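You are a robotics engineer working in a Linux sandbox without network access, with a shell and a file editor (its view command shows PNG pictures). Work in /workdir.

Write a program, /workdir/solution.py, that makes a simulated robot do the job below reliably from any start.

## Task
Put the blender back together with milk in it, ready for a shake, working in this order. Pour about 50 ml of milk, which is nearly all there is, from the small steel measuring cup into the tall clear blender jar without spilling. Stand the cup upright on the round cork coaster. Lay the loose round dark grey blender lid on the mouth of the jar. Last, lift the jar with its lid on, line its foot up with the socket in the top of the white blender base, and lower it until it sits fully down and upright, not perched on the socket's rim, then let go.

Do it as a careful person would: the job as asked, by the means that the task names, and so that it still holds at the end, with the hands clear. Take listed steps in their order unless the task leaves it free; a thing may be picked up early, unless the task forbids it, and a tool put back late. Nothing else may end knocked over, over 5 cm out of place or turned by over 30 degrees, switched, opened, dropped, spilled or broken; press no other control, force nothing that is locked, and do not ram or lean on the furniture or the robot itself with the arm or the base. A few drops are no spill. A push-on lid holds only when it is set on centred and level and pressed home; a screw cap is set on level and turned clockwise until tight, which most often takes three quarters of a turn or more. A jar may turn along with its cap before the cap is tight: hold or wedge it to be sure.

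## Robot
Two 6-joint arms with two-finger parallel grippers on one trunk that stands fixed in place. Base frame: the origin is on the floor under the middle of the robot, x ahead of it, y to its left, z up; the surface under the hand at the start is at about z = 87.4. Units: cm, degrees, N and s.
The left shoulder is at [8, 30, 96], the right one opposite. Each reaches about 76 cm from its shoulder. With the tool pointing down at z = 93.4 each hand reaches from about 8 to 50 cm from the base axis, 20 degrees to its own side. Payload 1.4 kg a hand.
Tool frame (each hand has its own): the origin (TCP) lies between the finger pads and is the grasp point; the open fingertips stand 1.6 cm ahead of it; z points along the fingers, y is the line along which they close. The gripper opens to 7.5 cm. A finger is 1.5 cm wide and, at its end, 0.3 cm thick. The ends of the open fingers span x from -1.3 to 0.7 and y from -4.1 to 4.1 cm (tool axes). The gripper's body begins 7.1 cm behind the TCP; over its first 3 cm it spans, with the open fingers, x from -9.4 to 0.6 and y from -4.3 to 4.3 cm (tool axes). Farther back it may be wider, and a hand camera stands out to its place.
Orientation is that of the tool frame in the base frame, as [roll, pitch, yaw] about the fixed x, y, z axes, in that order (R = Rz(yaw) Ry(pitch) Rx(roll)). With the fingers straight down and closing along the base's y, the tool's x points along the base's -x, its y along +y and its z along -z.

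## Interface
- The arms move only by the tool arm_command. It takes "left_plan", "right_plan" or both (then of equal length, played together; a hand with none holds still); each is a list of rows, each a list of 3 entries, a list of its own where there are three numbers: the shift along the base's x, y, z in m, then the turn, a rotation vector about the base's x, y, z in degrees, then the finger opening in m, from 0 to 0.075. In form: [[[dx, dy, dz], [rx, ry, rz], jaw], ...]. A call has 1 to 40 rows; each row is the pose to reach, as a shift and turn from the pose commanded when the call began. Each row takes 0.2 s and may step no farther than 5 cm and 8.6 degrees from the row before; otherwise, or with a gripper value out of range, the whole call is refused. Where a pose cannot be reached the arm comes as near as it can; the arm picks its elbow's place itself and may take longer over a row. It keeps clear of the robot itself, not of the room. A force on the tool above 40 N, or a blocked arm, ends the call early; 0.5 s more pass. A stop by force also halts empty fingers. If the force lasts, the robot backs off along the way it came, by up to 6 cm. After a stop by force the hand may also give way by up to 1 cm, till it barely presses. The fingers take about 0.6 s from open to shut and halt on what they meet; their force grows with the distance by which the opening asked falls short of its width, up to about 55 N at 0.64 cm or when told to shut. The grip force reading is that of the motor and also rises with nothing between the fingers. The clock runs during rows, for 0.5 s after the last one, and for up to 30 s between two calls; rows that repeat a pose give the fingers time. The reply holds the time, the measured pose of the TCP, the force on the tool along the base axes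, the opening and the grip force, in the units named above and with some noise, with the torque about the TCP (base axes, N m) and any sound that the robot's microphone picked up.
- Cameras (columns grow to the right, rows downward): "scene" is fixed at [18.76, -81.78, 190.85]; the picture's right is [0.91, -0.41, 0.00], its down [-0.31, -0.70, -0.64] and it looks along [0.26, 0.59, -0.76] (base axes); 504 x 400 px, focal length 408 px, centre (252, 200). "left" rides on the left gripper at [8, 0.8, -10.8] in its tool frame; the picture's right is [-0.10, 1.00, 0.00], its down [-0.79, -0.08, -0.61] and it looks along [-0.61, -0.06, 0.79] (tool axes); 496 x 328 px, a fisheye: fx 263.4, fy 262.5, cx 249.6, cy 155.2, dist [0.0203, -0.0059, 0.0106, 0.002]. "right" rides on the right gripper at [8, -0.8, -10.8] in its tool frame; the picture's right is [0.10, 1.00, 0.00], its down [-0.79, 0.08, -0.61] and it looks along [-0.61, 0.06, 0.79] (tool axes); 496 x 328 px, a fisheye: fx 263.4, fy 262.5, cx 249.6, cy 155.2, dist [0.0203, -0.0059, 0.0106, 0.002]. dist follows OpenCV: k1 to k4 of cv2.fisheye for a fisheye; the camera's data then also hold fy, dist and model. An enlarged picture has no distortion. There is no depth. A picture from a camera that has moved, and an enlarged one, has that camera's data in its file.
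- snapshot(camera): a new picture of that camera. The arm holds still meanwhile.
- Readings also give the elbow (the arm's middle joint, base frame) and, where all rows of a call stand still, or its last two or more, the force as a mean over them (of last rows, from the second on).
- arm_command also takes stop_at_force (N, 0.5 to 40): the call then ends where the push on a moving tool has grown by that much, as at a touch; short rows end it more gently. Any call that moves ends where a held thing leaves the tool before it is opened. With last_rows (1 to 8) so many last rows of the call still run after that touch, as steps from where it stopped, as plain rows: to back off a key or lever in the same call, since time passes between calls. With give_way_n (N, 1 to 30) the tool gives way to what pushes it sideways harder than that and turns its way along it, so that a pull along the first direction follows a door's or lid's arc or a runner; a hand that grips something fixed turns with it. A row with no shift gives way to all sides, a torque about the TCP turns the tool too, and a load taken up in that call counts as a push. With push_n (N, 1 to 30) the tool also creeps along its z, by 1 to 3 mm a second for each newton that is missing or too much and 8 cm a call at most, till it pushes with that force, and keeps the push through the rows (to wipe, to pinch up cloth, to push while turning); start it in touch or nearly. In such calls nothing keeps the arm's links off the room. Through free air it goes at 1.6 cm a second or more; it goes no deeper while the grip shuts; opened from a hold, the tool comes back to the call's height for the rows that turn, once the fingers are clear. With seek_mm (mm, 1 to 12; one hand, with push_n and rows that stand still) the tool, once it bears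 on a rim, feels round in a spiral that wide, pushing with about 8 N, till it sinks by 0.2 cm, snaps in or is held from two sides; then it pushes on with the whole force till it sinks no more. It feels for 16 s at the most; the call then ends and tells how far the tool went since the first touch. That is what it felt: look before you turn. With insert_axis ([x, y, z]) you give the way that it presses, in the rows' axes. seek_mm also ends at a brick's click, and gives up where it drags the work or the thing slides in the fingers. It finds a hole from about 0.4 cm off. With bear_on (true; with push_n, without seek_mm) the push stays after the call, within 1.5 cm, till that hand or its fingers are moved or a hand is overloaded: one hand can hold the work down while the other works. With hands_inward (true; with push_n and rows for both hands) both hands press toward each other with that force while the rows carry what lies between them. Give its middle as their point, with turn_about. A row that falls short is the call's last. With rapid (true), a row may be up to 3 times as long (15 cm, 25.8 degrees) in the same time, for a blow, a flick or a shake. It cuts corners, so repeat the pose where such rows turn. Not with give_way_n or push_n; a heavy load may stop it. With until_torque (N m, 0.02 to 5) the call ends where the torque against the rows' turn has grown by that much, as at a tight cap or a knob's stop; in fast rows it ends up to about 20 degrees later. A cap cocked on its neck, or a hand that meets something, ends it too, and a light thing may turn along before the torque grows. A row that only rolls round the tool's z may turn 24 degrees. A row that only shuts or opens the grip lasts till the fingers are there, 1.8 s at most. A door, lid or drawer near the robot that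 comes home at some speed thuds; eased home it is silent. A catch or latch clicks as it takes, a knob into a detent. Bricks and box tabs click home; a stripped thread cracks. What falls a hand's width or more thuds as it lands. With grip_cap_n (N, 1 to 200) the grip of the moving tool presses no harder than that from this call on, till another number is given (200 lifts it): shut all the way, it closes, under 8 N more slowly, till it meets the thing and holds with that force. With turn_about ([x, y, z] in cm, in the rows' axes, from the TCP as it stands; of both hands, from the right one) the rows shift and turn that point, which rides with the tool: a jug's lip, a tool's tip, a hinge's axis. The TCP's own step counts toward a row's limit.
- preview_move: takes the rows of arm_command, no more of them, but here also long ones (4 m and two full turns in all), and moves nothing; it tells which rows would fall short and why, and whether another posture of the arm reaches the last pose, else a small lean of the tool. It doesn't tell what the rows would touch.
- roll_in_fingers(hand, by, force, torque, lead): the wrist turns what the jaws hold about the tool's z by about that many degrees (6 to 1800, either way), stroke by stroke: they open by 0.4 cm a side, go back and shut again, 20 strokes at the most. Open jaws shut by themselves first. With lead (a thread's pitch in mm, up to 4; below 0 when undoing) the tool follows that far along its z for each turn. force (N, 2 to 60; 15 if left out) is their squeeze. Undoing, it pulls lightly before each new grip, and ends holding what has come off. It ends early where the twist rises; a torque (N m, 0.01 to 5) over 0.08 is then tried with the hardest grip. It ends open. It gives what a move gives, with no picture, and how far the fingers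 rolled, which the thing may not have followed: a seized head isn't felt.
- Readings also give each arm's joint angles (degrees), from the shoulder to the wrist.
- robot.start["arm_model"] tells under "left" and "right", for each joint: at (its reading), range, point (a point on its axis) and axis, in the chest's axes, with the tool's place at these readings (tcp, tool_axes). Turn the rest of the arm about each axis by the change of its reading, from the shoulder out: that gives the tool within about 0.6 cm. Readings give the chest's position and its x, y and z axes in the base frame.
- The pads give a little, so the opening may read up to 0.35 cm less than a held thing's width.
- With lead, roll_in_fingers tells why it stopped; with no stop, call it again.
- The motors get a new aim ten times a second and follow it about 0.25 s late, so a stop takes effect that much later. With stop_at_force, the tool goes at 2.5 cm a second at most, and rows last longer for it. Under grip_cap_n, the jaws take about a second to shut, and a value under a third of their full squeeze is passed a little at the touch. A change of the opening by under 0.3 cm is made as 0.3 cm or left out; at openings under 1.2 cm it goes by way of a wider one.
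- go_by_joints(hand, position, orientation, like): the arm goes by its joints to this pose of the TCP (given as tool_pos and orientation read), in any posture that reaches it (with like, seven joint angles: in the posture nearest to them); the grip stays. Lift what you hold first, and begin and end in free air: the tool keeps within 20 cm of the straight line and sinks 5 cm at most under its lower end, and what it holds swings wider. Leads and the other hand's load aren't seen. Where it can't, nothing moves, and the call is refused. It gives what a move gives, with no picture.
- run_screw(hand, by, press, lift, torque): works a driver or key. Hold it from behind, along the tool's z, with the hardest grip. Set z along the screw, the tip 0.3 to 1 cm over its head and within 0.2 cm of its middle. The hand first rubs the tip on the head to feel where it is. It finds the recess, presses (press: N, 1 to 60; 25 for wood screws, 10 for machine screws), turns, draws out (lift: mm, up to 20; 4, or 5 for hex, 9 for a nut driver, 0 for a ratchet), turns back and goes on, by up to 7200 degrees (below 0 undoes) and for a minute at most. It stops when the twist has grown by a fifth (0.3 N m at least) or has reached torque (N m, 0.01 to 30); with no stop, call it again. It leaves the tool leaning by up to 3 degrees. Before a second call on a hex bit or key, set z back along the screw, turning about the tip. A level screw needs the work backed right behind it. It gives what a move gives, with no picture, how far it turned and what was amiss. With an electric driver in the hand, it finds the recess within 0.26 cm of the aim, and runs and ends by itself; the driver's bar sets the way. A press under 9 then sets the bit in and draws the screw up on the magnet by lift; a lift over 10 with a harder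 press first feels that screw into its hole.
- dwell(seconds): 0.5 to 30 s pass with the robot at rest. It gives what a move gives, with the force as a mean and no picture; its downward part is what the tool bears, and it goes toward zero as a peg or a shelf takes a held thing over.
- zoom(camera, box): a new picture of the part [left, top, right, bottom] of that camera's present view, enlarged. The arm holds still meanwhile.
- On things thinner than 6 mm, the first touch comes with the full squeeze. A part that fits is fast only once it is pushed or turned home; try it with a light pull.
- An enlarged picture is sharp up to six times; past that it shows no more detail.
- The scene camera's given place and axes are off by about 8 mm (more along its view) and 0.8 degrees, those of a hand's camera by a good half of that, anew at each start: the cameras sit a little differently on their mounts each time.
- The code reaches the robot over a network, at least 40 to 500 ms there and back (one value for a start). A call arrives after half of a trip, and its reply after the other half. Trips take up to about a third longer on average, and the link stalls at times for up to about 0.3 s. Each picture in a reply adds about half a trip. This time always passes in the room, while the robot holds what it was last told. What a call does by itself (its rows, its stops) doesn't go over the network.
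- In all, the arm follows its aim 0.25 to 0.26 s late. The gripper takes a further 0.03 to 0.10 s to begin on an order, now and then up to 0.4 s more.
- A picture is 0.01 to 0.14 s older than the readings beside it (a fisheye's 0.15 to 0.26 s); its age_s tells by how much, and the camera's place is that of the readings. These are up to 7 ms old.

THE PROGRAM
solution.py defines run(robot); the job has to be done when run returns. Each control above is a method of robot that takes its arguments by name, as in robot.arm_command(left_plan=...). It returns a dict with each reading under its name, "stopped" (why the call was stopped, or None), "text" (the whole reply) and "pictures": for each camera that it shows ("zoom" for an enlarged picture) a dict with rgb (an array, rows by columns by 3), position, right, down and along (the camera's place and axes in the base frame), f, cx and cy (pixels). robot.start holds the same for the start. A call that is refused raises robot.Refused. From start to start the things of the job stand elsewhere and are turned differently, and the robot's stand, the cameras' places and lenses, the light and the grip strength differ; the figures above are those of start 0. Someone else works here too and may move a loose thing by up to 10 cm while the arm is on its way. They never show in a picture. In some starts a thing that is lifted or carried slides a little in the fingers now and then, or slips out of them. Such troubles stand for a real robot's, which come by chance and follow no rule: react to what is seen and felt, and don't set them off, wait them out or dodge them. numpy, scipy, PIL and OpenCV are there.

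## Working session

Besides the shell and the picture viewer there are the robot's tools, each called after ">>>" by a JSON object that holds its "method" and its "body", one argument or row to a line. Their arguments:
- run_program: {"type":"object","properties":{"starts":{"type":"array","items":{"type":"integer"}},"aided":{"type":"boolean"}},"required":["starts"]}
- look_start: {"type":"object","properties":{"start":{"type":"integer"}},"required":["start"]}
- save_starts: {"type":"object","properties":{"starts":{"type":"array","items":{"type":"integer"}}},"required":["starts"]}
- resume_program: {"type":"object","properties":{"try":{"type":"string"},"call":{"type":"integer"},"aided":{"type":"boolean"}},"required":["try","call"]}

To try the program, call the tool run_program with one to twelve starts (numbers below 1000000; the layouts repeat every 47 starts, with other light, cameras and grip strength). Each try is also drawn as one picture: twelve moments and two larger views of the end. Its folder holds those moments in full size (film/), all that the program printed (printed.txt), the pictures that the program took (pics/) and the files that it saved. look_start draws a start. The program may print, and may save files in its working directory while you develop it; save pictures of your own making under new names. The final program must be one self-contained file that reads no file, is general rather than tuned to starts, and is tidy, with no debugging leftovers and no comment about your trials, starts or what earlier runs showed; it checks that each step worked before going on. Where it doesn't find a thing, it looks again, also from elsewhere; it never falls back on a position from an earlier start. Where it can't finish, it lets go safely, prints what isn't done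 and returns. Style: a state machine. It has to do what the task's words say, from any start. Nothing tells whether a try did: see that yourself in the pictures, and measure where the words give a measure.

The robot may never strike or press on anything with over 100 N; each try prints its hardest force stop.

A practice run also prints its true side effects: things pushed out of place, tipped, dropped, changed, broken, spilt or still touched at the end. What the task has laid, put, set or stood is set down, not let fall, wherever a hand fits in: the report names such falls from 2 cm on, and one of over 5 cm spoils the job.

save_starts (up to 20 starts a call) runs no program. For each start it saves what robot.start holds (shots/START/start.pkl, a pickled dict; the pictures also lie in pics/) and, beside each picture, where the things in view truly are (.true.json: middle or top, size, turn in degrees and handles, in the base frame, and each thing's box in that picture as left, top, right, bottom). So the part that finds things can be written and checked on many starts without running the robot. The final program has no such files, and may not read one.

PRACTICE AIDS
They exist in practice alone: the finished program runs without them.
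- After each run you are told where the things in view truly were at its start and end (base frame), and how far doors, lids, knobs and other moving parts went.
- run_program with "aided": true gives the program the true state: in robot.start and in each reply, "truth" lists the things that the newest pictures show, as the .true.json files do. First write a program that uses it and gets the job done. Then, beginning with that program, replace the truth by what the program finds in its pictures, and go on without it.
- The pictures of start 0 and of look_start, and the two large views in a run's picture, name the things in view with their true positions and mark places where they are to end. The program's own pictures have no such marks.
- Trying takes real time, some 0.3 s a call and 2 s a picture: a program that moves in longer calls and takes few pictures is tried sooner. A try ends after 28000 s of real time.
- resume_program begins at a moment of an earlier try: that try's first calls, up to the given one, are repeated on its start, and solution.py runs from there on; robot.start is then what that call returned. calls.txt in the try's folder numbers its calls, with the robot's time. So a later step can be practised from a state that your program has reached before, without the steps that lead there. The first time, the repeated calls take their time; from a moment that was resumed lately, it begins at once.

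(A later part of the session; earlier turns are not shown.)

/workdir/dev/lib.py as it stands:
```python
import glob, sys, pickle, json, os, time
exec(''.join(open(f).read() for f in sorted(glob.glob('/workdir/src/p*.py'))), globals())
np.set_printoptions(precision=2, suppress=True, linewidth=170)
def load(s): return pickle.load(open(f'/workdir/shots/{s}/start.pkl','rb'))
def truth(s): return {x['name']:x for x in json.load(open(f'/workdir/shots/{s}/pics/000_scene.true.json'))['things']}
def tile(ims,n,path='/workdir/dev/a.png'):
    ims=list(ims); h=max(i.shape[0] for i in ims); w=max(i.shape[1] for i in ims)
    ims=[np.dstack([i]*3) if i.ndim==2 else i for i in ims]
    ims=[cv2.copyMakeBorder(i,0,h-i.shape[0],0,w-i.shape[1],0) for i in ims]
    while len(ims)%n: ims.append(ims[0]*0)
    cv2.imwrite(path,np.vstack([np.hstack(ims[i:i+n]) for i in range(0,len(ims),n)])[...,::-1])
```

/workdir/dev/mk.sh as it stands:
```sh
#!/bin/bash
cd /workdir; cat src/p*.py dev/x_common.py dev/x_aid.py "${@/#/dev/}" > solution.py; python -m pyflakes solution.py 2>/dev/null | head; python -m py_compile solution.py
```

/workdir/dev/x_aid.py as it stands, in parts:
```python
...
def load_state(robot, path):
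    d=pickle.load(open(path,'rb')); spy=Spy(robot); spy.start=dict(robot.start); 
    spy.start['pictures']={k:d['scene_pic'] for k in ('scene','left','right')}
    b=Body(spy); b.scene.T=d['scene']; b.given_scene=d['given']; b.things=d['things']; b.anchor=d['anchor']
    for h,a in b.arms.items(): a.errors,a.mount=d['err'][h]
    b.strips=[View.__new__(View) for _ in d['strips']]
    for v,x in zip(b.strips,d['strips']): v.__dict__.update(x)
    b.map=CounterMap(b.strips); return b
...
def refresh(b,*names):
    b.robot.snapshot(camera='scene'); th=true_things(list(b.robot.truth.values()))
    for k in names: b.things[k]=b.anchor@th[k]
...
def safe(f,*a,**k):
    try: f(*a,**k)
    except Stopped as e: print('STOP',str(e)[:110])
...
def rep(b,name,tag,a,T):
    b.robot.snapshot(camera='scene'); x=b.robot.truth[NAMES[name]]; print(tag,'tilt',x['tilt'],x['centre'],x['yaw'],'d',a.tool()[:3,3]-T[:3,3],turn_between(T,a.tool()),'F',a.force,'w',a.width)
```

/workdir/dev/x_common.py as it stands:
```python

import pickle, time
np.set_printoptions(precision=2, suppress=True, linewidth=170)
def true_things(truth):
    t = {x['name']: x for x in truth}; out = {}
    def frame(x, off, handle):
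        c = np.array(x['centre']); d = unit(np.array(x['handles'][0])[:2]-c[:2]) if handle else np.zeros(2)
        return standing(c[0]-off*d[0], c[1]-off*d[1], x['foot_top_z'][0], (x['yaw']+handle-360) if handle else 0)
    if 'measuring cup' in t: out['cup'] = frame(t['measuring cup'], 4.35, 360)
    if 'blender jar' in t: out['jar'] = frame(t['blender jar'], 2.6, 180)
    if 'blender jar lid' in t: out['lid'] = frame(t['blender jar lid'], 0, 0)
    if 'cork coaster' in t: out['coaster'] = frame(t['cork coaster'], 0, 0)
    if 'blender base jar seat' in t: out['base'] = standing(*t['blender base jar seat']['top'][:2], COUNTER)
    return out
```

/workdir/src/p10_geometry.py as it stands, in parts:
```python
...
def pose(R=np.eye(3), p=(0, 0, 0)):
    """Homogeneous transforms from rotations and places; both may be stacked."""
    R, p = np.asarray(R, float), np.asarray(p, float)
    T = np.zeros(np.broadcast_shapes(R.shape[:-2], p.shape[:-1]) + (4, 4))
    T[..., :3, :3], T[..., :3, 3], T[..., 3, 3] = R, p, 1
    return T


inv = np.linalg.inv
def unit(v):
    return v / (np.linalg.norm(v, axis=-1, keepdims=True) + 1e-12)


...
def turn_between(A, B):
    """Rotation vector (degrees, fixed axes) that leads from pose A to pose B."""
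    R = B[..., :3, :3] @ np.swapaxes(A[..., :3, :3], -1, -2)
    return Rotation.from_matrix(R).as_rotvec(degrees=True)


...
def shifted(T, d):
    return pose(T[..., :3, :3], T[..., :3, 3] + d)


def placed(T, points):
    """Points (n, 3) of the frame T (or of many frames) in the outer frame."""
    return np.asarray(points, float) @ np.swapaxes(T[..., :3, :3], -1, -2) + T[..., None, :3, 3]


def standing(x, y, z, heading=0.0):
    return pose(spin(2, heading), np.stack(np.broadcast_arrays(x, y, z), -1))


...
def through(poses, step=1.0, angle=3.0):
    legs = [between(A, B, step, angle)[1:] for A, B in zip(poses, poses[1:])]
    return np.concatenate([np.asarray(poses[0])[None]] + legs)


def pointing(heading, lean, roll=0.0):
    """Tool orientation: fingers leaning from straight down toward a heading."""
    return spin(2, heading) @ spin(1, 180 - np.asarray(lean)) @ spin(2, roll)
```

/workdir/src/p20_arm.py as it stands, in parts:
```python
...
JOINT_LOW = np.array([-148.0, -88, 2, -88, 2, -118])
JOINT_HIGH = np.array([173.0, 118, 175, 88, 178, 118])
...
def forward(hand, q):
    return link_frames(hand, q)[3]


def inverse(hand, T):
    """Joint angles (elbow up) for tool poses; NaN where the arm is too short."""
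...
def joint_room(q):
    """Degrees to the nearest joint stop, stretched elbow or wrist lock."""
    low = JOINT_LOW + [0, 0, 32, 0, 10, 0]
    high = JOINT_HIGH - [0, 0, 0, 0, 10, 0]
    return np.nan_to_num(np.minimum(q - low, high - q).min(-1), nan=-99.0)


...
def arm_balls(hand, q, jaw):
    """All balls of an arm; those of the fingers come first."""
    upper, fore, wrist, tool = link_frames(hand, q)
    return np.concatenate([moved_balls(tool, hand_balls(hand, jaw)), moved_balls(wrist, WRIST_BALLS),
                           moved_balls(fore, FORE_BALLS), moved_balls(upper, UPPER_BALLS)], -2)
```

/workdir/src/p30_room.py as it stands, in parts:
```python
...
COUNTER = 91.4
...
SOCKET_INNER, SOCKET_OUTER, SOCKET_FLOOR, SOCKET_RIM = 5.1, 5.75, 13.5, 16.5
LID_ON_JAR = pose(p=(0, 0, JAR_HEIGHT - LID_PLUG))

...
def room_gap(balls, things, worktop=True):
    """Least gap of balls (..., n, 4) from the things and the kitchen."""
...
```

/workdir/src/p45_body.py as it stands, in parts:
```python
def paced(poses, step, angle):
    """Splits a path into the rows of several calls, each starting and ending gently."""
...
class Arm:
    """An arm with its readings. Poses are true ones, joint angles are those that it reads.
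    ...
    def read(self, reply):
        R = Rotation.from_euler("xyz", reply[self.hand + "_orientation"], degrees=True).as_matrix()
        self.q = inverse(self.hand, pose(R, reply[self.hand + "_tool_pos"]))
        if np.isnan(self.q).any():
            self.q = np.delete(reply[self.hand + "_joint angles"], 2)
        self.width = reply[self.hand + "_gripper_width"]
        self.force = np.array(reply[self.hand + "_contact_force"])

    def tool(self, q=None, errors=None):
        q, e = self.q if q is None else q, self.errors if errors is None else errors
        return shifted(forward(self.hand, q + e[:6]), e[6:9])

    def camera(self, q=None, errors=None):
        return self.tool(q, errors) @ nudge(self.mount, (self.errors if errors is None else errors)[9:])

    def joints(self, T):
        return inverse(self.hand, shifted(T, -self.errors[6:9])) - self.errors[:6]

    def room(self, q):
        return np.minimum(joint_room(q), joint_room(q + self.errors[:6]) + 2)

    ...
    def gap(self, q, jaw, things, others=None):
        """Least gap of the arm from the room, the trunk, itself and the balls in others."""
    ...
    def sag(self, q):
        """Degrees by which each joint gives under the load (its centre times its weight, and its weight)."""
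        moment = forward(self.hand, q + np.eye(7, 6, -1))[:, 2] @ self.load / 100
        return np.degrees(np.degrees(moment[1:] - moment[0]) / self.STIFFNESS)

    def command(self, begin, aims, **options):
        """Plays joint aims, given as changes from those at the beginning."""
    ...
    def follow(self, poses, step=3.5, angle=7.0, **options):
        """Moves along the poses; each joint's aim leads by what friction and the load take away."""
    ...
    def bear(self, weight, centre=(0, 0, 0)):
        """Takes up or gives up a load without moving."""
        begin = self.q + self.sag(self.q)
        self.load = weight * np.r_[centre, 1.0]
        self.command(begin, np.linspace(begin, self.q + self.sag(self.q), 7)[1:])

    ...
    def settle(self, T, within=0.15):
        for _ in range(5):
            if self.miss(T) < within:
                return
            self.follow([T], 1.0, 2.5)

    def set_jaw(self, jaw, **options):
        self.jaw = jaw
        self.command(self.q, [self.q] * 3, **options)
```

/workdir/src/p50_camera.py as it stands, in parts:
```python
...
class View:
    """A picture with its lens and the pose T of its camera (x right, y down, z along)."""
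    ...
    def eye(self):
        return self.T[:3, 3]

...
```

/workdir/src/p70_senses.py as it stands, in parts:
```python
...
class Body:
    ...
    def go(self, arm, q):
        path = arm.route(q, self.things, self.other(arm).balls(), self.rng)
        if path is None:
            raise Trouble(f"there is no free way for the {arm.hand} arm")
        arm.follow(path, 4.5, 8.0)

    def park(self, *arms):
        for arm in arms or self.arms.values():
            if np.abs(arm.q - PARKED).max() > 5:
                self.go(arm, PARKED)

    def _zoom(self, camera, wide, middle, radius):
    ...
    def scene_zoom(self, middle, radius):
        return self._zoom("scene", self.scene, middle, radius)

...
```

```bash
cd /workdir; sed -i 's/LID_ON_JAR = pose(p=(0, 0, JAR_HEIGHT - LID_PLUG))/LID_ON_JAR = pose(p=(0, 0, JAR_HEIGHT - 0.6))/' src/p30_room.py
cat > dev/e7.py <<'E'
def grip(beta,lean,z,depth=2.6): return pose(pointing(180+beta,lean),[np.interp(z,[9,17.8],[10.7,11.5]),0,z])@pose(p=(0,0,depth))
def run(robot):
    b=load_state(robot,'/workdir/runs/009_start14/state.pkl'); a=b.arms['right']; l=b.arms['left']
    J=b.things['jar']; B=b.things['base']; G=grip(0,101,12); T=J@G; P=T@pose(p=(0,0,-6))
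    # left camera looks at the socket
    q=b.rng.uniform(JOINT_LOW,JOINT_HIGH,(200000,6)); q=q[joint_room(q)>8]; C=l.camera(q); S=B[:3,3]+[0,0,17]; d=S-C[:,:3,3]
    ok=((unit(d)*C[:,:3,2]).sum(1)>0.85)&(C[:,2,3]>COUNTER+26)&(C[:,1,3]>S[1]+34)&(C[:,0,3]>45); q,d=q[ok],d[ok]; ok=l.gap(q,7.5,b.things)>5; q,d=q[ok],d[ok]
    i=np.argmin(np.linalg.norm(d,axis=1)+d[:,0]); print(len(q),q[i],d[i]); 
    a.set_jaw(5.0); a.settle(P); a.follow([T],1.5); a.settle(T); a.set_jaw(0)
    b.go(l,q[i])
    a.bear(6.7,placed(inv(G),[[0,0,10]])[0]); rep(b,'jar','bear',a,T)
    U=shifted(T,[0,0,6]); a.follow([U],1.5); rep(b,'jar','lifted',a,U)
    H=standing(*B[:2,3],COUNTER+SOCKET_RIM+1.0,149)@G
    M=standing(56,-20,COUNTER+SOCKET_RIM+2.5,165)@G; N=shifted(H,[-3,0,1.5])
    for X in (M,N,H): print(a.joints(X),a.sag(a.joints(X)))
    a.follow([M,N,H],2.0,4); rep(b,'jar','hover',a,H); a.settle(H,0.08); rep(b,'jar','hover',a,H)
    def look():
        b.scene_zoom(S,9); v=View(b.robot.snapshot(camera='left')['pictures']['left'],l.camera()); b._zoom('left',v,S,10)
    look()
    for dz in (1.0,2.0,3.0,4.0,4.6):
        X=shifted(H,[0,0,-dz]); a.follow([X],0.5); rep(b,'jar','dz%.1f'%dz,a,X)
        if dz in (2,4.6): look()
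    a.bear(0); rep(b,'jar','unload',a,X); a.set_jaw(5.0); rep(b,'jar','open',a,X); a.follow([a.tool()@pose(p=(0,0,-6))],1.5); rep(b,'jar','free',a,X); look()
E
dev/mk.sh e7.py
```

```text
(no output)
```

>>> {"method": "resume_program", "body": {
  "try": "020_start14",
  "call": 115,
  "aided": true
}}

```text
start 14: the program crashed; ended at 237 s after 10 calls; force stops 0; side effects: blender jar is still touched; picture: runs/022_start14/film.png
truly, at the start (base frame, cm): measuring cup middle [43.6, -30.4, 94.0], turned -170.0 degrees; blender jar middle [46.6, -16.4, 102.4], turned 6.0 degrees; cork coaster middle [41.8, 16.7, 91.6], turned -102.0 degrees; blender jar lid middle [50.0, -50.0, 93.5], turned -180.0 degrees; blender base jar seat top [76.5, -26.5, 104.9], turned -80.0 degrees; knotted salt sachet middle [47.5, 38.5, 95.5], turned 180.0 degrees; crumpled freezer bag middle [57.0, 54.0, 93.1], turned 180.0 degrees; small cutting board middle [56.0, 58.5, 91.6], turned -180.0 degrees; coffee carafe middle [46.1, -86.3, 104.2], turned 138.0 degrees; coffee maker brew button middle [41.0, -80.0, 118.6], slid to -0.0 (shut 0.0, open 0.3); corner cupboard door middle [25.3, -69.9, 48.7], turned to 0.0 degrees (shut 0.0, open 100.0); pot cupboard right door middle [39.9, 27.1, 48.7], turned to 0.0 degrees (shut 0.0, open 100.0)
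truly, at the end (base frame, cm): measuring cup middle [43.8, -30.4, 94.0], turned -170.0 degrees; blender jar middle [46.5, -16.5, 102.4], turned 6.0 degrees; cork coaster middle [41.8, 16.7, 91.6], turned -102.0 degrees; blender jar lid middle [49.2, -16.2, 114.9], turned -146.0 degrees; blender base jar seat top [76.5, -26.5, 104.9], turned -80.0 degrees; broccoli floret middle [68.2, 8.7, 105.2], turned -104.0 degrees; broccoli floret middle [77.7, 8.9, 104.4], turned -36.0 degrees; broccoli floret middle [72.5, 6.4, 103.8], turned 90.0 degrees; broccoli floret middle [80.2, 15.8, 105.3], turned -13.0 degrees; broccoli floret middle [74.1, 11.6, 102.7], turned 177.0 degrees; broccoli floret middle [71.2, 1.6, 103.2], turned -129.0 degrees; broccoli floret middle [75.2, 1.5, 103.5], turned -165.0 degrees; broccoli floret middle [80.2, 5.1, 104.2], turned 135.0 degrees; broccoli floret middle [68.3, 5.1, 101.3], turned -31.0 degrees; broccoli floret middle [78.6, 14.8, 101.6], turned 153.0 degrees; blender base dial middle [66.7, -28.2, 98.4], turned to 0.0 degrees (shut 0.0, open 140.0)
truly, parts that move: coffee maker brew button slides from 0 (shut) to 3 (open) mm: -0 at the start, -0 to -0 on the way, -0 at the end; corner cupboard door turns from 0 (shut) to 100 (open) degrees: 0 at the start, 0 to 0 on the way, 0 at the end; pot cupboard right door turns from 0 (shut) to 100 (open) degrees: 0 at the start, 0 to 0 on the way, 0 at the end; blender base dial turns from 0 (shut) to 140 (open) degrees: 0 at the start, 0 to 0 on the way, 0 at the end; breakfast top drawer slides from 0 (shut) to 400 (open) mm: 0 at the start, 0 to 0 on the way, 0 at the end; kettle switch turns from 0 (shut) to 14 (open) degrees: 0 at the start, 0 to 0 on the way, 0 at the end
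67 [  9.75  41.1   52.07 -26.51  43.85 -99.63] [  7.71 -49.92 -21.53]
Traceback (most recent call last):
  File "solution.py", line 852, in run
    a.bear(6.7,placed(inv(G),[[0,0,10]])[0]); rep(b,'jar','bear',a,T)
    ~~~~~~^^^^^^^^^^^^^^^^^^^^^^^^^^^^^^^^^^
  File "solution.py", line 485, in bear
    self.command(begin, np.linspace(begin, self.q + self.sag(self.q), 7)[1:])
    ~~~~~~~~~~~~^^^^^^^^^^^^^^^^^^^^^^^^^^^^^^^^^^^^^^^^^^^^^^^^^^^^^^^^^^^^^
  File "solution.py", line 467, in command
    raise Stopped(reply["stopped"])
<run_path>.Stopped: stopped in row 6 (right hand): the arm was blocked; the commanded pose is now the measured one
```

```bash
cd /workdir; python - <<'E'
s=open('dev/e7.py').read()
s=s.replace("""    a.bear(6.7,placed(inv(G),[[0,0,10]])[0]); rep(b,'jar','bear',a,T)
    U=shifted(T,[0,0,6]); a.follow([U],1.5); rep(b,'jar','lifted',a,U)
""","""    a.load=6.7*np.r_[placed(inv(G),[[0,0,10]])[0],1]; U=standing(52,-14,COUNTER+12,160)@G
    qq=a.joints(next(paced(through([a.tool(),shifted(T,[0,0,10]),U]),2,6))); a.command(a.q,[x+a.sag(x) for x in qq]); rep(b,'jar','lifted',a,U)
""")
open('dev/e7.py','w').write(s)
E
dev/mk.sh e7.py
```

```text
(no output)
```

>>> {"method": "resume_program", "body": {
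  "try": "020_start14",
  "call": 115,
  "aided": true
}}

```text
start 14: the program crashed; ended at 275 s after 39 calls; force stops 0; side effects: blender jar is still touched; picture: runs/023_start14/film.png
truly, at the start (base frame, cm): measuring cup middle [43.6, -30.4, 94.0], turned -170.0 degrees; blender jar middle [46.6, -16.4, 102.4], turned 6.0 degrees; cork coaster middle [41.8, 16.7, 91.6], turned -102.0 degrees; blender jar lid middle [50.0, -50.0, 93.5], turned -180.0 degrees; blender base jar seat top [76.5, -26.5, 104.9], turned -80.0 degrees; knotted salt sachet middle [47.5, 38.5, 95.5], turned 180.0 degrees; crumpled freezer bag middle [57.0, 54.0, 93.1], turned 180.0 degrees; small cutting board middle [56.0, 58.5, 91.6], turned -180.0 degrees; coffee carafe middle [46.1, -86.3, 104.2], turned 138.0 degrees; coffee maker brew button middle [41.0, -80.0, 118.6], slid to -0.0 (shut 0.0, open 0.3); corner cupboard door middle [25.3, -69.9, 48.7], turned to 0.0 degrees (shut 0.0, open 100.0); pot cupboard right door middle [39.9, 27.1, 48.7], turned to 0.0 degrees (shut 0.0, open 100.0)
truly, at the end (base frame, cm): measuring cup middle [43.8, -30.4, 94.0], turned -170.0 degrees; blender jar middle [75.5, -24.4, 115.9], turned -46.0 degrees; cork coaster middle [41.8, 16.7, 91.6], turned -102.0 degrees; blender jar lid middle [77.3, -26.3, 128.4], turned 161.0 degrees; blender base jar seat top [77.1, -26.3, 104.9], turned -83.0 degrees; broccoli floret middle [74.1, -5.6, 103.7], turned 105.0 degrees; blender base dial middle [67.2, -27.6, 98.4], turned to 0.0 degrees (shut 0.0, open 140.0); blender base middle [77.1, -26.3, 99.6], turned -83.0 degrees; broccoli floret middle [71.1, -2.9, 102.2], turned 12.0 degrees; broccoli floret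 middle [77.4, -5.4, 100.5], turned -75.0 degrees; broccoli floret middle [68.2, 8.7, 105.2], turned -104.0 degrees; broccoli floret middle [81.7, -4.8, 101.1], turned -158.0 degrees; broccoli floret middle [84.8, -3.7, 103.6], turned -16.0 degrees; broccoli floret middle [77.7, 8.9, 104.4], turned -36.0 degrees; broccoli floret middle [72.5, 6.4, 103.8], turned 90.0 degrees; broccoli floret middle [73.0, -2.8, 98.1], turned -123.0 degrees
truly, parts that move: coffee maker brew button slides from 0 (shut) to 3 (open) mm: -0 at the start, -0 to -0 on the way, -0 at the end; corner cupboard door turns from 0 (shut) to 100 (open) degrees: 0 at the start, 0 to 0 on the way, 0 at the end; pot cupboard right door turns from 0 (shut) to 100 (open) degrees: 0 at the start, 0 to 0 on the way, 0 at the end; blender base dial turns from 0 (shut) to 140 (open) degrees: 0 at the start, 0 to 0 on the way, 0 at the end; breakfast top drawer slides from 0 (shut) to 400 (open) mm: 0 at the start, 0 to 0 on the way, 0 at the end; kettle switch turns from 0 (shut) to 14 (open) degrees: 0 at the start, 0 to 0 on the way, 0 at the end; kettle lid turns from 0 (shut) to 82 (open) degrees: -0 at the start, -0 to -0 on the way, -0 at the end
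67 [  9.75  41.1   52.07 -26.51  43.85 -99.63] [  7.71 -49.92 -21.53]
lifted tilt 9 [49.1, -12.8, 112.9] -19.0 d [-0.14  0.04  0.09] [ 0.18 -0.45  0.88] F [-2.4 -4.9 -7.8] w 1.47
[ 32.76  -9.29 112.9  -31.31 135.86 -10.48] [ 0.   -2.2  -2.4  -9.49 -2.19  0.16]
[ 19.57  31.77  63.89 -24.28 138.56 -11.7 ] [ 0.   -3.02 -2.34 -9.12 -2.4   0.16]
[ 18.41  39.56  54.64 -22.42 137.45 -11.18] [ 0.   -3.17 -2.35 -9.27 -2.31  0.16]
hover tilt 8 [73.4, -24.6, 119.3] -31.0 d [-0.26  0.04  1.22] [ 0.41 -1.44 -0.86] F [ -8.7  -2.  -10.2] w 1.47
hover tilt 8 [73.7, -24.8, 119.2] -30.0 d [-0.02  0.12  0.92] [ 0.77 -1.73  0.37] F [9.1 2.6 1.9] w 1.47
dz1.0 tilt 7 [73.6, -24.8, 119.2] -30.0 d [-0.18 -0.01  1.68] [ 0.27 -2.41  0.17] F [-4.2 -1.1 -3.7] w 1.47
dz2.0 tilt 7 [73.5, -24.7, 119.2] -30.0 d [-0.23 -0.09  2.53] [ 0.25 -2.61  0.27] F [4.1 0.4 4.3] w 1.47
dz3.0 tilt 6 [73.5, -24.7, 119.1] -30.0 d [-0.2   0.15  3.2 ] [-0.01 -3.15  0.18] F [-5.1 -1.9  5. ] w 1.47
dz4.0 tilt 5 [73.5, -24.7, 119.1] -30.0 d [-0.13  0.03  3.79] [-0.14 -4.24  0.22] F [-4.9  0.8  9.1] w 1.47
dz4.6 tilt 4 [74.6, -25.4, 116.3] -37.0 d [1.14 0.22 0.99] [ 2.78 -2.42 -0.45] F [-6.6  1.8  9.6] w 1.47
Traceback (most recent call last):
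  File "solution.py", line 864, in run
    a.bear(0); rep(b,'jar','unload',a,X); a.set_jaw(5.0); rep(b,'jar','open',a,X); a.follow([a.tool()@pose(p=(0,0,-6))],1.5); rep(b,'jar','free',a,X); look()
    ~~~~~~^^^
  File "solution.py", line 485, in bear
    self.command(begin, np.linspace(begin, self.q + self.sag(self.q), 7)[1:])
    ~~~~~~~~~~~~^^^^^^^^^^^^^^^^^^^^^^^^^^^^^^^^^^^^^^^^^^^^^^^^^^^^^^^^^^^^^
  File "solution.py", line 467, in command
    raise Stopped(reply["stopped"])
<run_path>.Stopped: stopped in row 6 (right hand): the arm was blocked; the commanded pose is now the measured one
```

```bash
cd /workdir; ls runs/023_start14/pics | grep png | tr '\n' ' '; cat dev/show.py
```

```text
157_scene.png 159_scene.png 165_scene.png 166_zoom.png 167_left.png 168_zoom.png 170_scene.png 172_scene.png 173_zoom.png 174_left.png 175_zoom.png 177_scene.png 179_scene.png 181_scene.png 182_zoom.png 183_left.png 184_zoom.png import sys,glob,cv2,numpy as np
# show.py scale ncols files...
sc=float(sys.argv[1]); n=int(sys.argv[2]); ims=[]
for f in sys.argv[3:]:
    i=cv2.resize(cv2.imread(f),None,fx=sc,fy=sc,interpolation=cv2.INTER_AREA if sc<1 else cv2.INTER_CUBIC); cv2.putText(i,f.split('/')[-1][:-4],(3,12),0,0.4,(0,255,255)); ims.append(i)
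h=max(i.shape[0] for i in ims); w=max(i.shape[1] for i in ims)
ims=[cv2.copyMakeBorder(i,0,h-i.shape[0],0,w-i.shape[1],0) for i in ims]
while len(ims)%n: ims.append(ims[0]*0)
cv2.imwrite('/workdir/dev/a.png',np.vstack([np.hstack(ims[i:i+n]) for i in range(0,len(ims),n)]))
```

```bash
cd /workdir/runs/023_start14/pics; python /workdir/dev/show.py 0.9 3 166_zoom.png 167_left.png 168_zoom.png 182_zoom.png 183_left.png 184_zoom.png
```

```text
(no output)
```

View /workdir/dev/a.png

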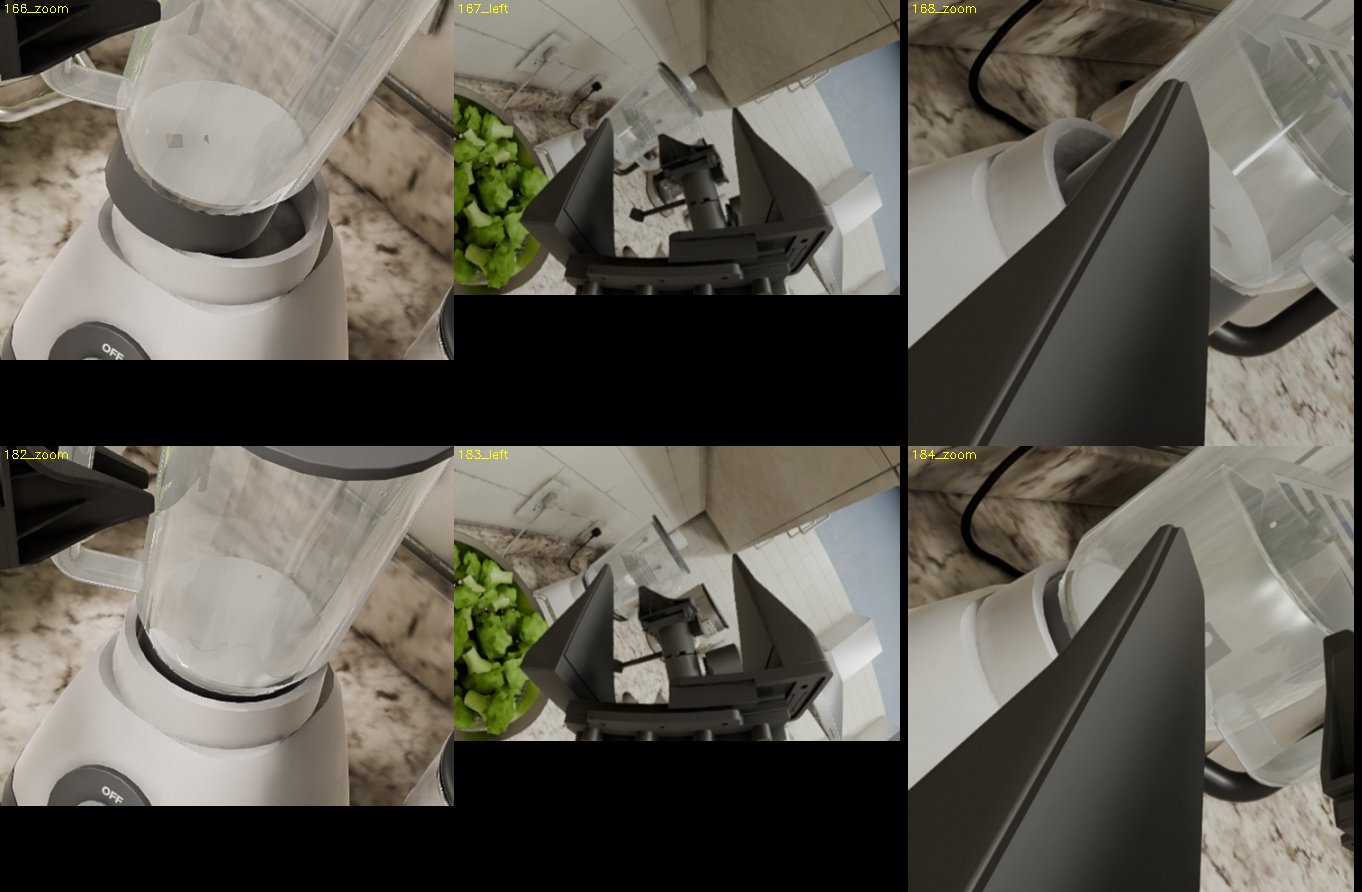

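```bash
cd /workdir; cat > dev/e7.py <<'E'
def grip(beta,lean,z,depth=2.6): return pose(pointing(180+beta,lean),[np.interp(z,[9,17.8],[10.7,11.5]),0,z])@pose(p=(0,0,depth))
def run(robot):
    b=load_state(robot,'/workdir/runs/009_start14/state.pkl'); r=b.arms['right']; a=b.arms['left']
    r.jaw=6.5; b.things['lid']=b.things['jar']@LID_ON_JAR; b.park(r)
    for beta,lean,z,depth in ((-90,90,13,2.6),(-90,90,13,4.0),(-90,100,14,4.0),(-90,90,13,5.0),(-70,90,13,3.5),(-45,90,13,3.0),(-90,90,13,1.0)):
        refresh(b,'jar'); J=b.things['jar']; b.things['lid']=J@LID_ON_JAR
        G=grip(beta,lean,z,depth); T=J@G; P=T@pose(p=(0,0,-depth-4)); jaw=3.6
        print('--',beta,lean,z,depth,'q',a.joints(T),'gap %.1f'%a.gap(a.joints(T),jaw,b.things))
        if not a.room(a.joints(T))>0 or not a.room(a.joints(P))>0: continue
        a.set_jaw(jaw); b.go(a,a.joints(P)); a.settle(P); a.follow([T],1.5); a.settle(T); a.set_jaw(0); w=a.width
        a.bear(6.7,placed(inv(G),[[0,0,10]])[0]); U=shifted(T,[0,0,3]); a.follow([U],1.0); out=[]
        for cap in (200,40,30):
            a.set_jaw(0,grip_cap_n=cap); b.robot.dwell(seconds=1); b.robot.snapshot(camera='scene'); t=b.robot.truth['blender jar']['tilt']; out.append((cap,t,a.width,b.robot.last['left_grip_force']))
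            if t>6: break
        print(w,out,turn_between(U,a.tool()))
        a.set_jaw(0,grip_cap_n=200); a.follow([T],1.0); a.bear(0); a.set_jaw(jaw); a.follow([P],1.5)
E
dev/mk.sh e7.py
```

```text
(no output)
```

>>> {"method": "resume_program", "body": {
  "try": "020_start14",
  "call": 115,
  "aided": true
}}

```text
start 14: the program crashed; ended at 241 s after 10 calls; force stops 0; side effects: blender jar is still touched; picture: runs/024_start14/film.png
truly, at the start (base frame, cm): measuring cup middle [43.6, -30.4, 94.0], turned -170.0 degrees; blender jar middle [46.6, -16.4, 102.4], turned 6.0 degrees; cork coaster middle [41.8, 16.7, 91.6], turned -102.0 degrees; blender jar lid middle [50.0, -50.0, 93.5], turned -180.0 degrees; blender base jar seat top [76.5, -26.5, 104.9], turned -80.0 degrees; knotted salt sachet middle [47.5, 38.5, 95.5], turned 180.0 degrees; crumpled freezer bag middle [57.0, 54.0, 93.1], turned 180.0 degrees; small cutting board middle [56.0, 58.5, 91.6], turned -180.0 degrees; coffee carafe middle [46.1, -86.3, 104.2], turned 138.0 degrees; coffee maker brew button middle [41.0, -80.0, 118.6], slid to -0.0 (shut 0.0, open 0.3); corner cupboard door middle [25.3, -69.9, 48.7], turned to 0.0 degrees (shut 0.0, open 100.0); pot cupboard right door middle [39.9, 27.1, 48.7], turned to 0.0 degrees (shut 0.0, open 100.0)
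truly, at the end (base frame, cm): measuring cup middle [43.8, -30.4, 94.0], turned -170.0 degrees; blender jar middle [46.5, -16.4, 102.6], turned 6.0 degrees; cork coaster middle [41.8, 16.7, 91.6], turned -102.0 degrees; blender jar lid middle [49.5, -16.1, 115.0], turned -147.0 degrees; blender base jar seat top [76.5, -26.5, 104.9], turned -80.0 degrees; blender base dial middle [66.7, -28.2, 98.4], turned to 0.0 degrees (shut 0.0, open 140.0); broccoli floret middle [71.1, -2.9, 102.2], turned 12.0 degrees; broccoli floret middle [70.0, 0.7, 98.8], turned 165.0 degrees; broccoli floret middle [74.1, -5.6, 103.7], turned 105.0 degrees; kettle switch middle [69.4, -41.0, 95.2], turned to 0.0 degrees (shut 0.0, open 14.0); broccoli floret middle [71.2, 1.6, 103.2], turned -129.0 degrees; blender base middle [76.5, -26.5, 99.6], turned -80.0 degrees; broccoli floret middle [68.3, 5.1, 101.3], turned -31.0 degrees; aluminium dutch pot middle [-7.3, -76.5, 97.7], turned -155.0 degrees; aluminium dutch pot lid middle [-7.3, -76.5, 104.8], turned -155.0 degrees; breakfast top drawer middle [57.8, -11.7, 70.4], slid to 0.0 (shut 0.0, open 40.0)
truly, parts that move: coffee maker brew button slides from 0 (shut) to 3 (open) mm: -0 at the start, -0 to -0 on the way, -0 at the end; corner cupboard door turns from 0 (shut) to 100 (open) degrees: 0 at the start, 0 to 0 on the way, 0 at the end; pot cupboard right door turns from 0 (shut) to 100 (open) degrees: 0 at the start, 0 to 0 on the way, 0 at the end; blender base dial turns from 0 (shut) to 140 (open) degrees: 0 at the start, 0 to 0 on the way, 0 at the end; breakfast top drawer slides from 0 (shut) to 400 (open) mm: 0 at the start, 0 to 0 on the way, 0 at the end; kettle switch turns from 0 (shut) to 14 (open) degrees: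 0 at the start, 0 to 0 on the way, 0 at the end
-- -90 90 13 2.6 q [ 48.55  26.76 100.83 -41.25  54.64   1.21] gap 0.2
Traceback (most recent call last):
  File "solution.py", line 852, in run
    a.bear(6.7,placed(inv(G),[[0,0,10]])[0]); U=shifted(T,[0,0,3]); a.follow([U],1.0); out=[]
    ~~~~~~^^^^^^^^^^^^^^^^^^^^^^^^^^^^^^^^^^
  File "solution.py", line 485, in bear
    self.command(begin, np.linspace(begin, self.q + self.sag(self.q), 7)[1:])
    ~~~~~~~~~~~~^^^^^^^^^^^^^^^^^^^^^^^^^^^^^^^^^^^^^^^^^^^^^^^^^^^^^^^^^^^^^
  File "solution.py", line 467, in command
    raise Stopped(reply["stopped"])
<run_path>.Stopped: stopped in row 6 (left hand): the arm was blocked; the commanded pose is now the measured one
```

```bash
cd /workdir; cat > dev/e7.py <<'E'
def grip(beta,lean,z,depth=2.6): return pose(pointing(180+beta,lean),[np.interp(z,[9,17.8],[10.7,11.5]),0,z])@pose(p=(0,0,depth))
def run(robot):
    b=load_state(robot,'/workdir/runs/009_start14/state.pkl'); a=b.arms['right']
    J=b.things['jar']; G=grip(0,92,12.5); T=J@G; P=T@pose(p=(0,0,-6))
    a.set_jaw(5.0); a.settle(P); a.follow([T],1.5); a.settle(T); a.set_jaw(0)
    a.load=6.7*np.r_[placed(inv(G),[[0,0,10]])[0],1]; U=standing(52,-10,COUNTER+16,158)@G
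    qq=a.joints(next(paced(through([a.tool(),shifted(T,[0,0,12]),U]),2,6))); a.command(a.q,[x+a.sag(x) for x in qq]); rep(b,'jar','lifted',a,U)
    for (x,y,z) in ((66,-10,14),(42,-10,18)):
        hs=np.arange(140,200,.25); q=a.joints(standing(x,y,COUNTER+z,hs)@G); s=np.array([a.sag(k)[3] if not np.isnan(k).any() else 0 for k in q]); top=np.argmin(s)
        for want in (8.0,9.0,9.4,9.7,10.0,10.3,10.6,10.9,11.2):
            i=np.argmin(np.abs(s[:top]+want)); X=standing(x,y,COUNTER+z,hs[i])@G
            try: a.follow([X],2,4); res='ok'
            except Stopped: res='BLOCK'
            sg=a.sag(q[i]); C=forward('right',q[i]+sg); M=forward('right',q[i])
            print(x,res,sg[1:],'ang %.1f pos %.1f'%(np.linalg.norm(turn_between(M,C)),np.linalg.norm(C[:3,3]-M[:3,3])),'miss',(a.q-q[i])[1:4])
            if res!='ok': break
        safe(a.follow,[U],3,6); safe(a.follow,[U],3,6)
E
dev/mk.sh e7.py
```

```text
(no output)
```

>>> {"method": "resume_program", "body": {
  "try": "020_start14",
  "call": 115,
  "aided": true
}}

```text
start 14: the program ran to its end; ended at 253 s after 24 calls; force stops 0; side effects: blender jar is still touched; picture: runs/025_start14/film.png
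truly, at the start (base frame, cm): measuring cup middle [43.6, -30.4, 94.0], turned -170.0 degrees; blender jar middle [46.6, -16.4, 102.4], turned 6.0 degrees; cork coaster middle [41.8, 16.7, 91.6], turned -102.0 degrees; blender jar lid middle [50.0, -50.0, 93.5], turned -180.0 degrees; blender base jar seat top [76.5, -26.5, 104.9], turned -80.0 degrees; knotted salt sachet middle [47.5, 38.5, 95.5], turned 180.0 degrees; crumpled freezer bag middle [57.0, 54.0, 93.1], turned 180.0 degrees; small cutting board middle [56.0, 58.5, 91.6], turned -180.0 degrees; coffee carafe middle [46.1, -86.3, 104.2], turned 138.0 degrees; coffee maker brew button middle [41.0, -80.0, 118.6], slid to -0.0 (shut 0.0, open 0.3); corner cupboard door middle [25.3, -69.9, 48.7], turned to 0.0 degrees (shut 0.0, open 100.0); pot cupboard right door middle [39.9, 27.1, 48.7], turned to 0.0 degrees (shut 0.0, open 100.0)
truly, at the end (base frame, cm): measuring cup middle [43.8, -30.4, 94.0], turned -170.0 degrees; blender jar middle [50.0, -8.7, 118.0], turned -21.0 degrees; cork coaster middle [41.8, 16.7, 91.6], turned -102.0 degrees; blender jar lid middle [52.6, -9.5, 130.4], turned -174.0 degrees; blender base jar seat top [76.5, -26.5, 104.9], turned -80.0 degrees; broccoli floret middle [68.2, 8.7, 105.2], turned -104.0 degrees; broccoli floret middle [71.2, 1.6, 103.2], turned -129.0 degrees; broccoli floret middle [71.1, -2.9, 102.2], turned 12.0 degrees; broccoli floret middle [68.3, 5.1, 101.3], turned -31.0 degrees; broccoli floret middle [70.0, 0.7, 98.8], turned 165.0 degrees; broccoli floret middle [74.1, -5.6, 103.7], turned 105.0 degrees; knotted salt sachet middle [47.5, 38.5, 95.5], turned 180.0 degrees; broccoli floret middle [72.6, 6.4, 103.8], turned 90.0 degrees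; broccoli floret middle [73.0, -2.8, 98.1], turned -123.0 degrees; broccoli floret middle [75.2, 1.5, 103.5], turned -165.0 degrees; broccoli floret middle [70.2, 10.8, 100.8], turned -107.0 degrees
truly, parts that move: coffee maker brew button slides from 0 (shut) to 3 (open) mm: -0 at the start, -0 to -0 on the way, -0 at the end; corner cupboard door turns from 0 (shut) to 100 (open) degrees: 0 at the start, 0 to 0 on the way, 0 at the end; pot cupboard right door turns from 0 (shut) to 100 (open) degrees: 0 at the start, 0 to 0 on the way, 0 at the end; blender base dial turns from 0 (shut) to 140 (open) degrees: 0 at the start, 0 to 0 on the way, 0 at the end; breakfast top drawer slides from 0 (shut) to 400 (open) mm: 0 at the start, 0 to 0 on the way, 0 at the end; kettle switch turns from 0 (shut) to 14 (open) degrees: 0 at the start, 0 to 0 on the way, 0 at the end
lifted tilt 1 [50.2, -9.1, 118.5] -21.0 d [ 0.21 -0.21  0.35] [-0.19 -0.31  0.37] F [-2.6 -4.3 -9.5] w 1.44
66 ok [-2.79 -2.21 -8.02 -0.77  0.16] ang 13.2 pos 6.6 miss [-0.01 -0.17 -1.05]
66 ok [-2.82 -2.34 -9.01 -0.62  0.15] ang 14.3 pos 7.4 miss [ 1.41 -0.98 -0.58]
66 ok [-2.83 -2.39 -9.4  -0.56  0.15] ang 14.7 pos 7.7 miss [-0.16  0.22  0.45]
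66 BLOCK [-2.84 -2.42 -9.7  -0.53  0.15] ang 15.1 pos 7.9 miss [ 0.2   0.69 -0.09]
42 ok [-1.62 -2.18 -7.97 -0.78  0.16] ang 11.9 pos 4.8 miss [-0.19 -0.1  -0.77]
42 ok [-1.67 -2.29 -9.   -0.62  0.15] ang 13.1 pos 5.5 miss [ 0.   -0.57  0.57]
42 ok [-1.69 -2.34 -9.4  -0.56  0.15] ang 13.6 pos 5.8 miss [ 0.01  0.15 -0.22]
42 ok [-1.7  -2.37 -9.69 -0.53  0.15] ang 13.9 pos 6.1 miss [-0.13  0.26 -0.32]
42 ok [ -1.72  -2.41 -10.02  -0.48   0.15] ang 14.3 pos 6.3 miss [ 0.06 -0.13 -0.3 ]
42 ok [ -1.74  -2.44 -10.3   -0.45   0.14] ang 14.6 pos 6.6 miss [-0.01 -0.   -0.34]
42 ok [ -1.76  -2.48 -10.62  -0.41   0.14] ang 15.0 pos 6.9 miss [-0.05  0.11  0.07]
42 ok [ -1.78  -2.51 -10.88  -0.37   0.14] ang 15.2 pos 7.1 miss [ 0.26 -0.05  0.5 ]
42 ok [ -1.8   -2.54 -11.18  -0.33   0.14] ang 15.6 pos 7.4 miss [-0.37  0.13 -0.18]
```

```bash
cd /workdir/dev; cat > t4.py <<'E'
from lib import *
hs=np.arange(0,360,2.)
def grip(beta,lean,z,depth=2.6): return pose(pointing(180+beta,lean),[np.interp(z,[9,17.8],[10.7,11.5]),0,z])@pose(p=(0,0,depth))
def sag(q,load,hand='right'):
    m=forward(hand,q[...,None,:]+np.eye(7,6,-1))[...,2,:]@load/100
    return np.degrees(np.degrees(m[...,1:]-m[...,:1])/Arm.STIFFNESS)
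def droop(q,load,hand='right'): return np.linalg.norm((forward(hand,q+sag(q,load,hand))-forward(hand,q))[...,:3,3],axis=-1)
G=grip(-90,90,13,2.6); print('024',droop(np.array([48.55,26.76,100.83,-41.25,54.64,1.21]),6.7*np.r_[placed(inv(G),[[0,0,10]])[0],1],'left'))
G=grip(0,92,12.5)
for q in ([30,-12.52,108.63,-10.54,132.67,0],[30,-15.32,110.71,6.4,115.08,0]): print('021',droop(np.array(q),6.7*np.r_[placed(inv(G),[[0,0,10]])[0],1]))
for sx,sy in ((76.5,-16.5),(76.5,-31.5)):
  print('socket',sx,sy); th={'base':standing(sx,sy,COUNTER)}
  for beta,depth in ((0,2.6),(30,2.6),(60,3),(90,4),(-60,3),(-90,4)):
   for z in (11,13):
    out=''
    for lean in (90,95,100,105,110):
        G=grip(beta,lean,z,depth); load=6.7*np.r_[placed(inv(G),[[0,0,10]])[0],1]
        q=inverse('right',standing(sx,sy,COUNTER+17.5,hs)@G); q0=inverse('right',standing(sx,sy,COUNTER+13.5,hs)@G); d=droop(q,load)
        gap=room_gap(arm_balls('right',np.nan_to_num(q0),1.5),th)
        ok=(gap>0.8)&(joint_room(q+[0,0,8,0,0,0])>0)
        i=np.argmin(np.where(ok,d,99)); out+=' | %4.1f h%3.0f e%2.0f y%3.0f'%(d[i],hs[i],q[i,2],q[i,4]-90) if ok.any() else ' |        -         '
    print('%3d %2d'%(beta,z),out)
E
python t4.py 2>&1 | grep -v Warn
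```

```text
024 8.383738999117897
021 7.058340455894171
021 7.676416016554498
socket 76.5 -16.5
  0 11  |  8.6 h160 e30 y 45 |  8.2 h156 e33 y 50 |  7.8 h152 e31 y 55 |  7.8 h150 e31 y 55 |  7.9 h150 e36 y 53
  0 13  |  9.0 h218 e27 y-40 |  8.4 h158 e26 y 48 |  8.0 h154 e26 y 52 |  8.0 h152 e29 y 53 |  8.1 h152 e36 y 51
 30 11  |  8.2 h202 e32 y-54 |  7.5 h208 e30 y-62 |  7.5 h210 e36 y-63 |  7.6 h210 e42 y-61 |  7.8 h210 e44 y-58
 30 13  |  8.7 h198 e29 y-48 |  8.0 h204 e31 y-57 |  7.7 h208 e33 y-61 |  7.6 h210 e34 y-61 |  7.8 h210 e38 y-58
 60 11  |  8.5 h176 e28 y-53 |  7.6 h184 e29 y-63 |  7.3 h188 e31 y-67 |  7.2 h190 e27 y-67 |  7.4 h190 e27 y-63
 60 13  |  9.5 h166 e28 y-39 |  8.3 h178 e30 y-55 |  7.7 h184 e32 y-62 |  7.6 h186 e34 y-63 |  7.6 h188 e29 y-62
 90 11  |        -          |        -          |        -          |  8.3 h152 e28 y-52 |  7.9 h156 e28 y-55
 90 13  |        -          |        -          |        -          |        -          |  8.5 h150 e26 y-48
-60 11  |  8.5 h206 e29 y 52 |  7.7 h198 e30 y 63 |  7.3 h194 e32 y 67 |  7.3 h192 e29 y 66 |  7.4 h192 e29 y 63
-60 13  |  9.5 h216 e28 y 38 |  8.4 h204 e31 y 55 |  7.5 h196 e26 y 64 |  7.5 h194 e28 y 64 |  7.6 h194 e31 y 61
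-90 11  |        -          |        -          |        -          |        -          |        -         
-90 13  |        -          |        -          |        -          |        -          |  8.6 h232 e27 y 48
socket 76.5 -31.5
  0 11  |  7.8 h214 e27 y-51 |  7.4 h218 e29 y-56 |  7.2 h136 e27 y 60 |  7.4 h136 e36 y 58 |  7.4 h134 e29 y 57
  0 13  |  8.3 h210 e27 y-46 |  7.9 h214 e32 y-51 |  7.6 h218 e32 y-56 |  7.6 h138 e35 y 56 |  7.6 h136 e31 y 56
 30 11  |  7.5 h194 e32 y-60 |  6.9 h200 e30 y-67 |  6.9 h202 e34 y-68 |  7.0 h204 e27 y-67 |  7.2 h204 e26 y-64
 30 13  |  8.0 h190 e32 y-54 |  7.3 h196 e32 y-62 |  7.1 h200 e32 y-66 |  7.1 h202 e29 y-66 |  7.3 h202 e31 y-62
 60 11  |  7.6 h170 e29 y-61 |  6.8 h178 e28 y-71 |  6.8 h180 e31 y-72 |  7.0 h180 e33 y-69 |  7.1 h180 e32 y-65
 60 13  |  8.3 h164 e28 y-53 |  7.5 h172 e32 y-64 |  7.0 h178 e28 y-70 |  7.1 h178 e34 y-67 |  7.2 h178 e35 y-64
 90 11  |        -          |        -          |  7.6 h146 e28 y-61 |  7.2 h150 e28 y-64 |  7.2 h150 e30 y-61
 90 13  |        -          |        -          |        -          |  7.8 h144 e29 y-57 |  7.6 h146 e31 y-57
-60 11  |  7.6 h188 e31 y 61 |  6.8 h180 e29 y 71 |  6.8 h178 e33 y 71 |  7.0 h178 e35 y 68 |  7.1 h178 e34 y 65
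-60 13  |  8.4 h194 e29 y 52 |  7.3 h184 e27 y 66 |  7.0 h180 e30 y 69 |  7.2 h180 e35 y 67 |  7.3 h180 e37 y 63
-90 11  |        -          |        -          |  7.6 h212 e29 y 61 |  7.3 h208 e29 y 63 |  7.3 h208 e31 y 60
-90 13  |        -          |        -          |        -          |  7.7 h212 e26 y 59 |  7.5 h210 e27 y 58
```

```bash
cd /workdir; cat > dev/e7.py <<'E'
def grip(beta,lean,z,depth=2.6): return pose(pointing(180+beta,lean),[np.interp(z,[9,17.8],[10.7,11.5]),0,z])@pose(p=(0,0,depth))
def run(robot):
    b=load_state(robot,'/workdir/runs/009_start14/state.pkl'); a=b.arms['right']
    G=grip(0,92,12.5); a.jaw=0
    a.load=6.7*np.r_[placed(inv(G),[[0,0,10]])[0],1]
    for (x,y,z,h) in ((60,-10,16,170),(66,-10,17,175),(66,-10,16,175),(66,-10.3,16,175)):
        X=standing(x,y,COUNTER+z,h)@G; q=a.joints(X); c=q+a.sag(q); C=forward('right',c)
        r=b.robot.go_by_joints(hand='right',position=C[:3,3].tolist(),orientation=Rotation.from_matrix(C[:3,:3]).as_euler('xyz',degrees=True).tolist(),like=np.insert(c,2,0).tolist()); a.read(r)
        print(r['time_s'],r['stopped'],r['text'][:200].replace('\n',' '),'droop',np.linalg.norm(C[:3,3]-forward('right',q)[:3,3])); rep(b,'jar','',a,X)
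E
dev/mk.sh e7.py; head -122 runs/025_start14/calls.txt | tail -8
```

```text
115 213.4 s arm_command
116 215.5 s arm_command
117 216.5 s arm_command
118 218.5 s arm_command
119 219.5 s arm_command
120 221.3 s arm_command
121 225.9 s arm_command
122 226.3 s snapshot
```

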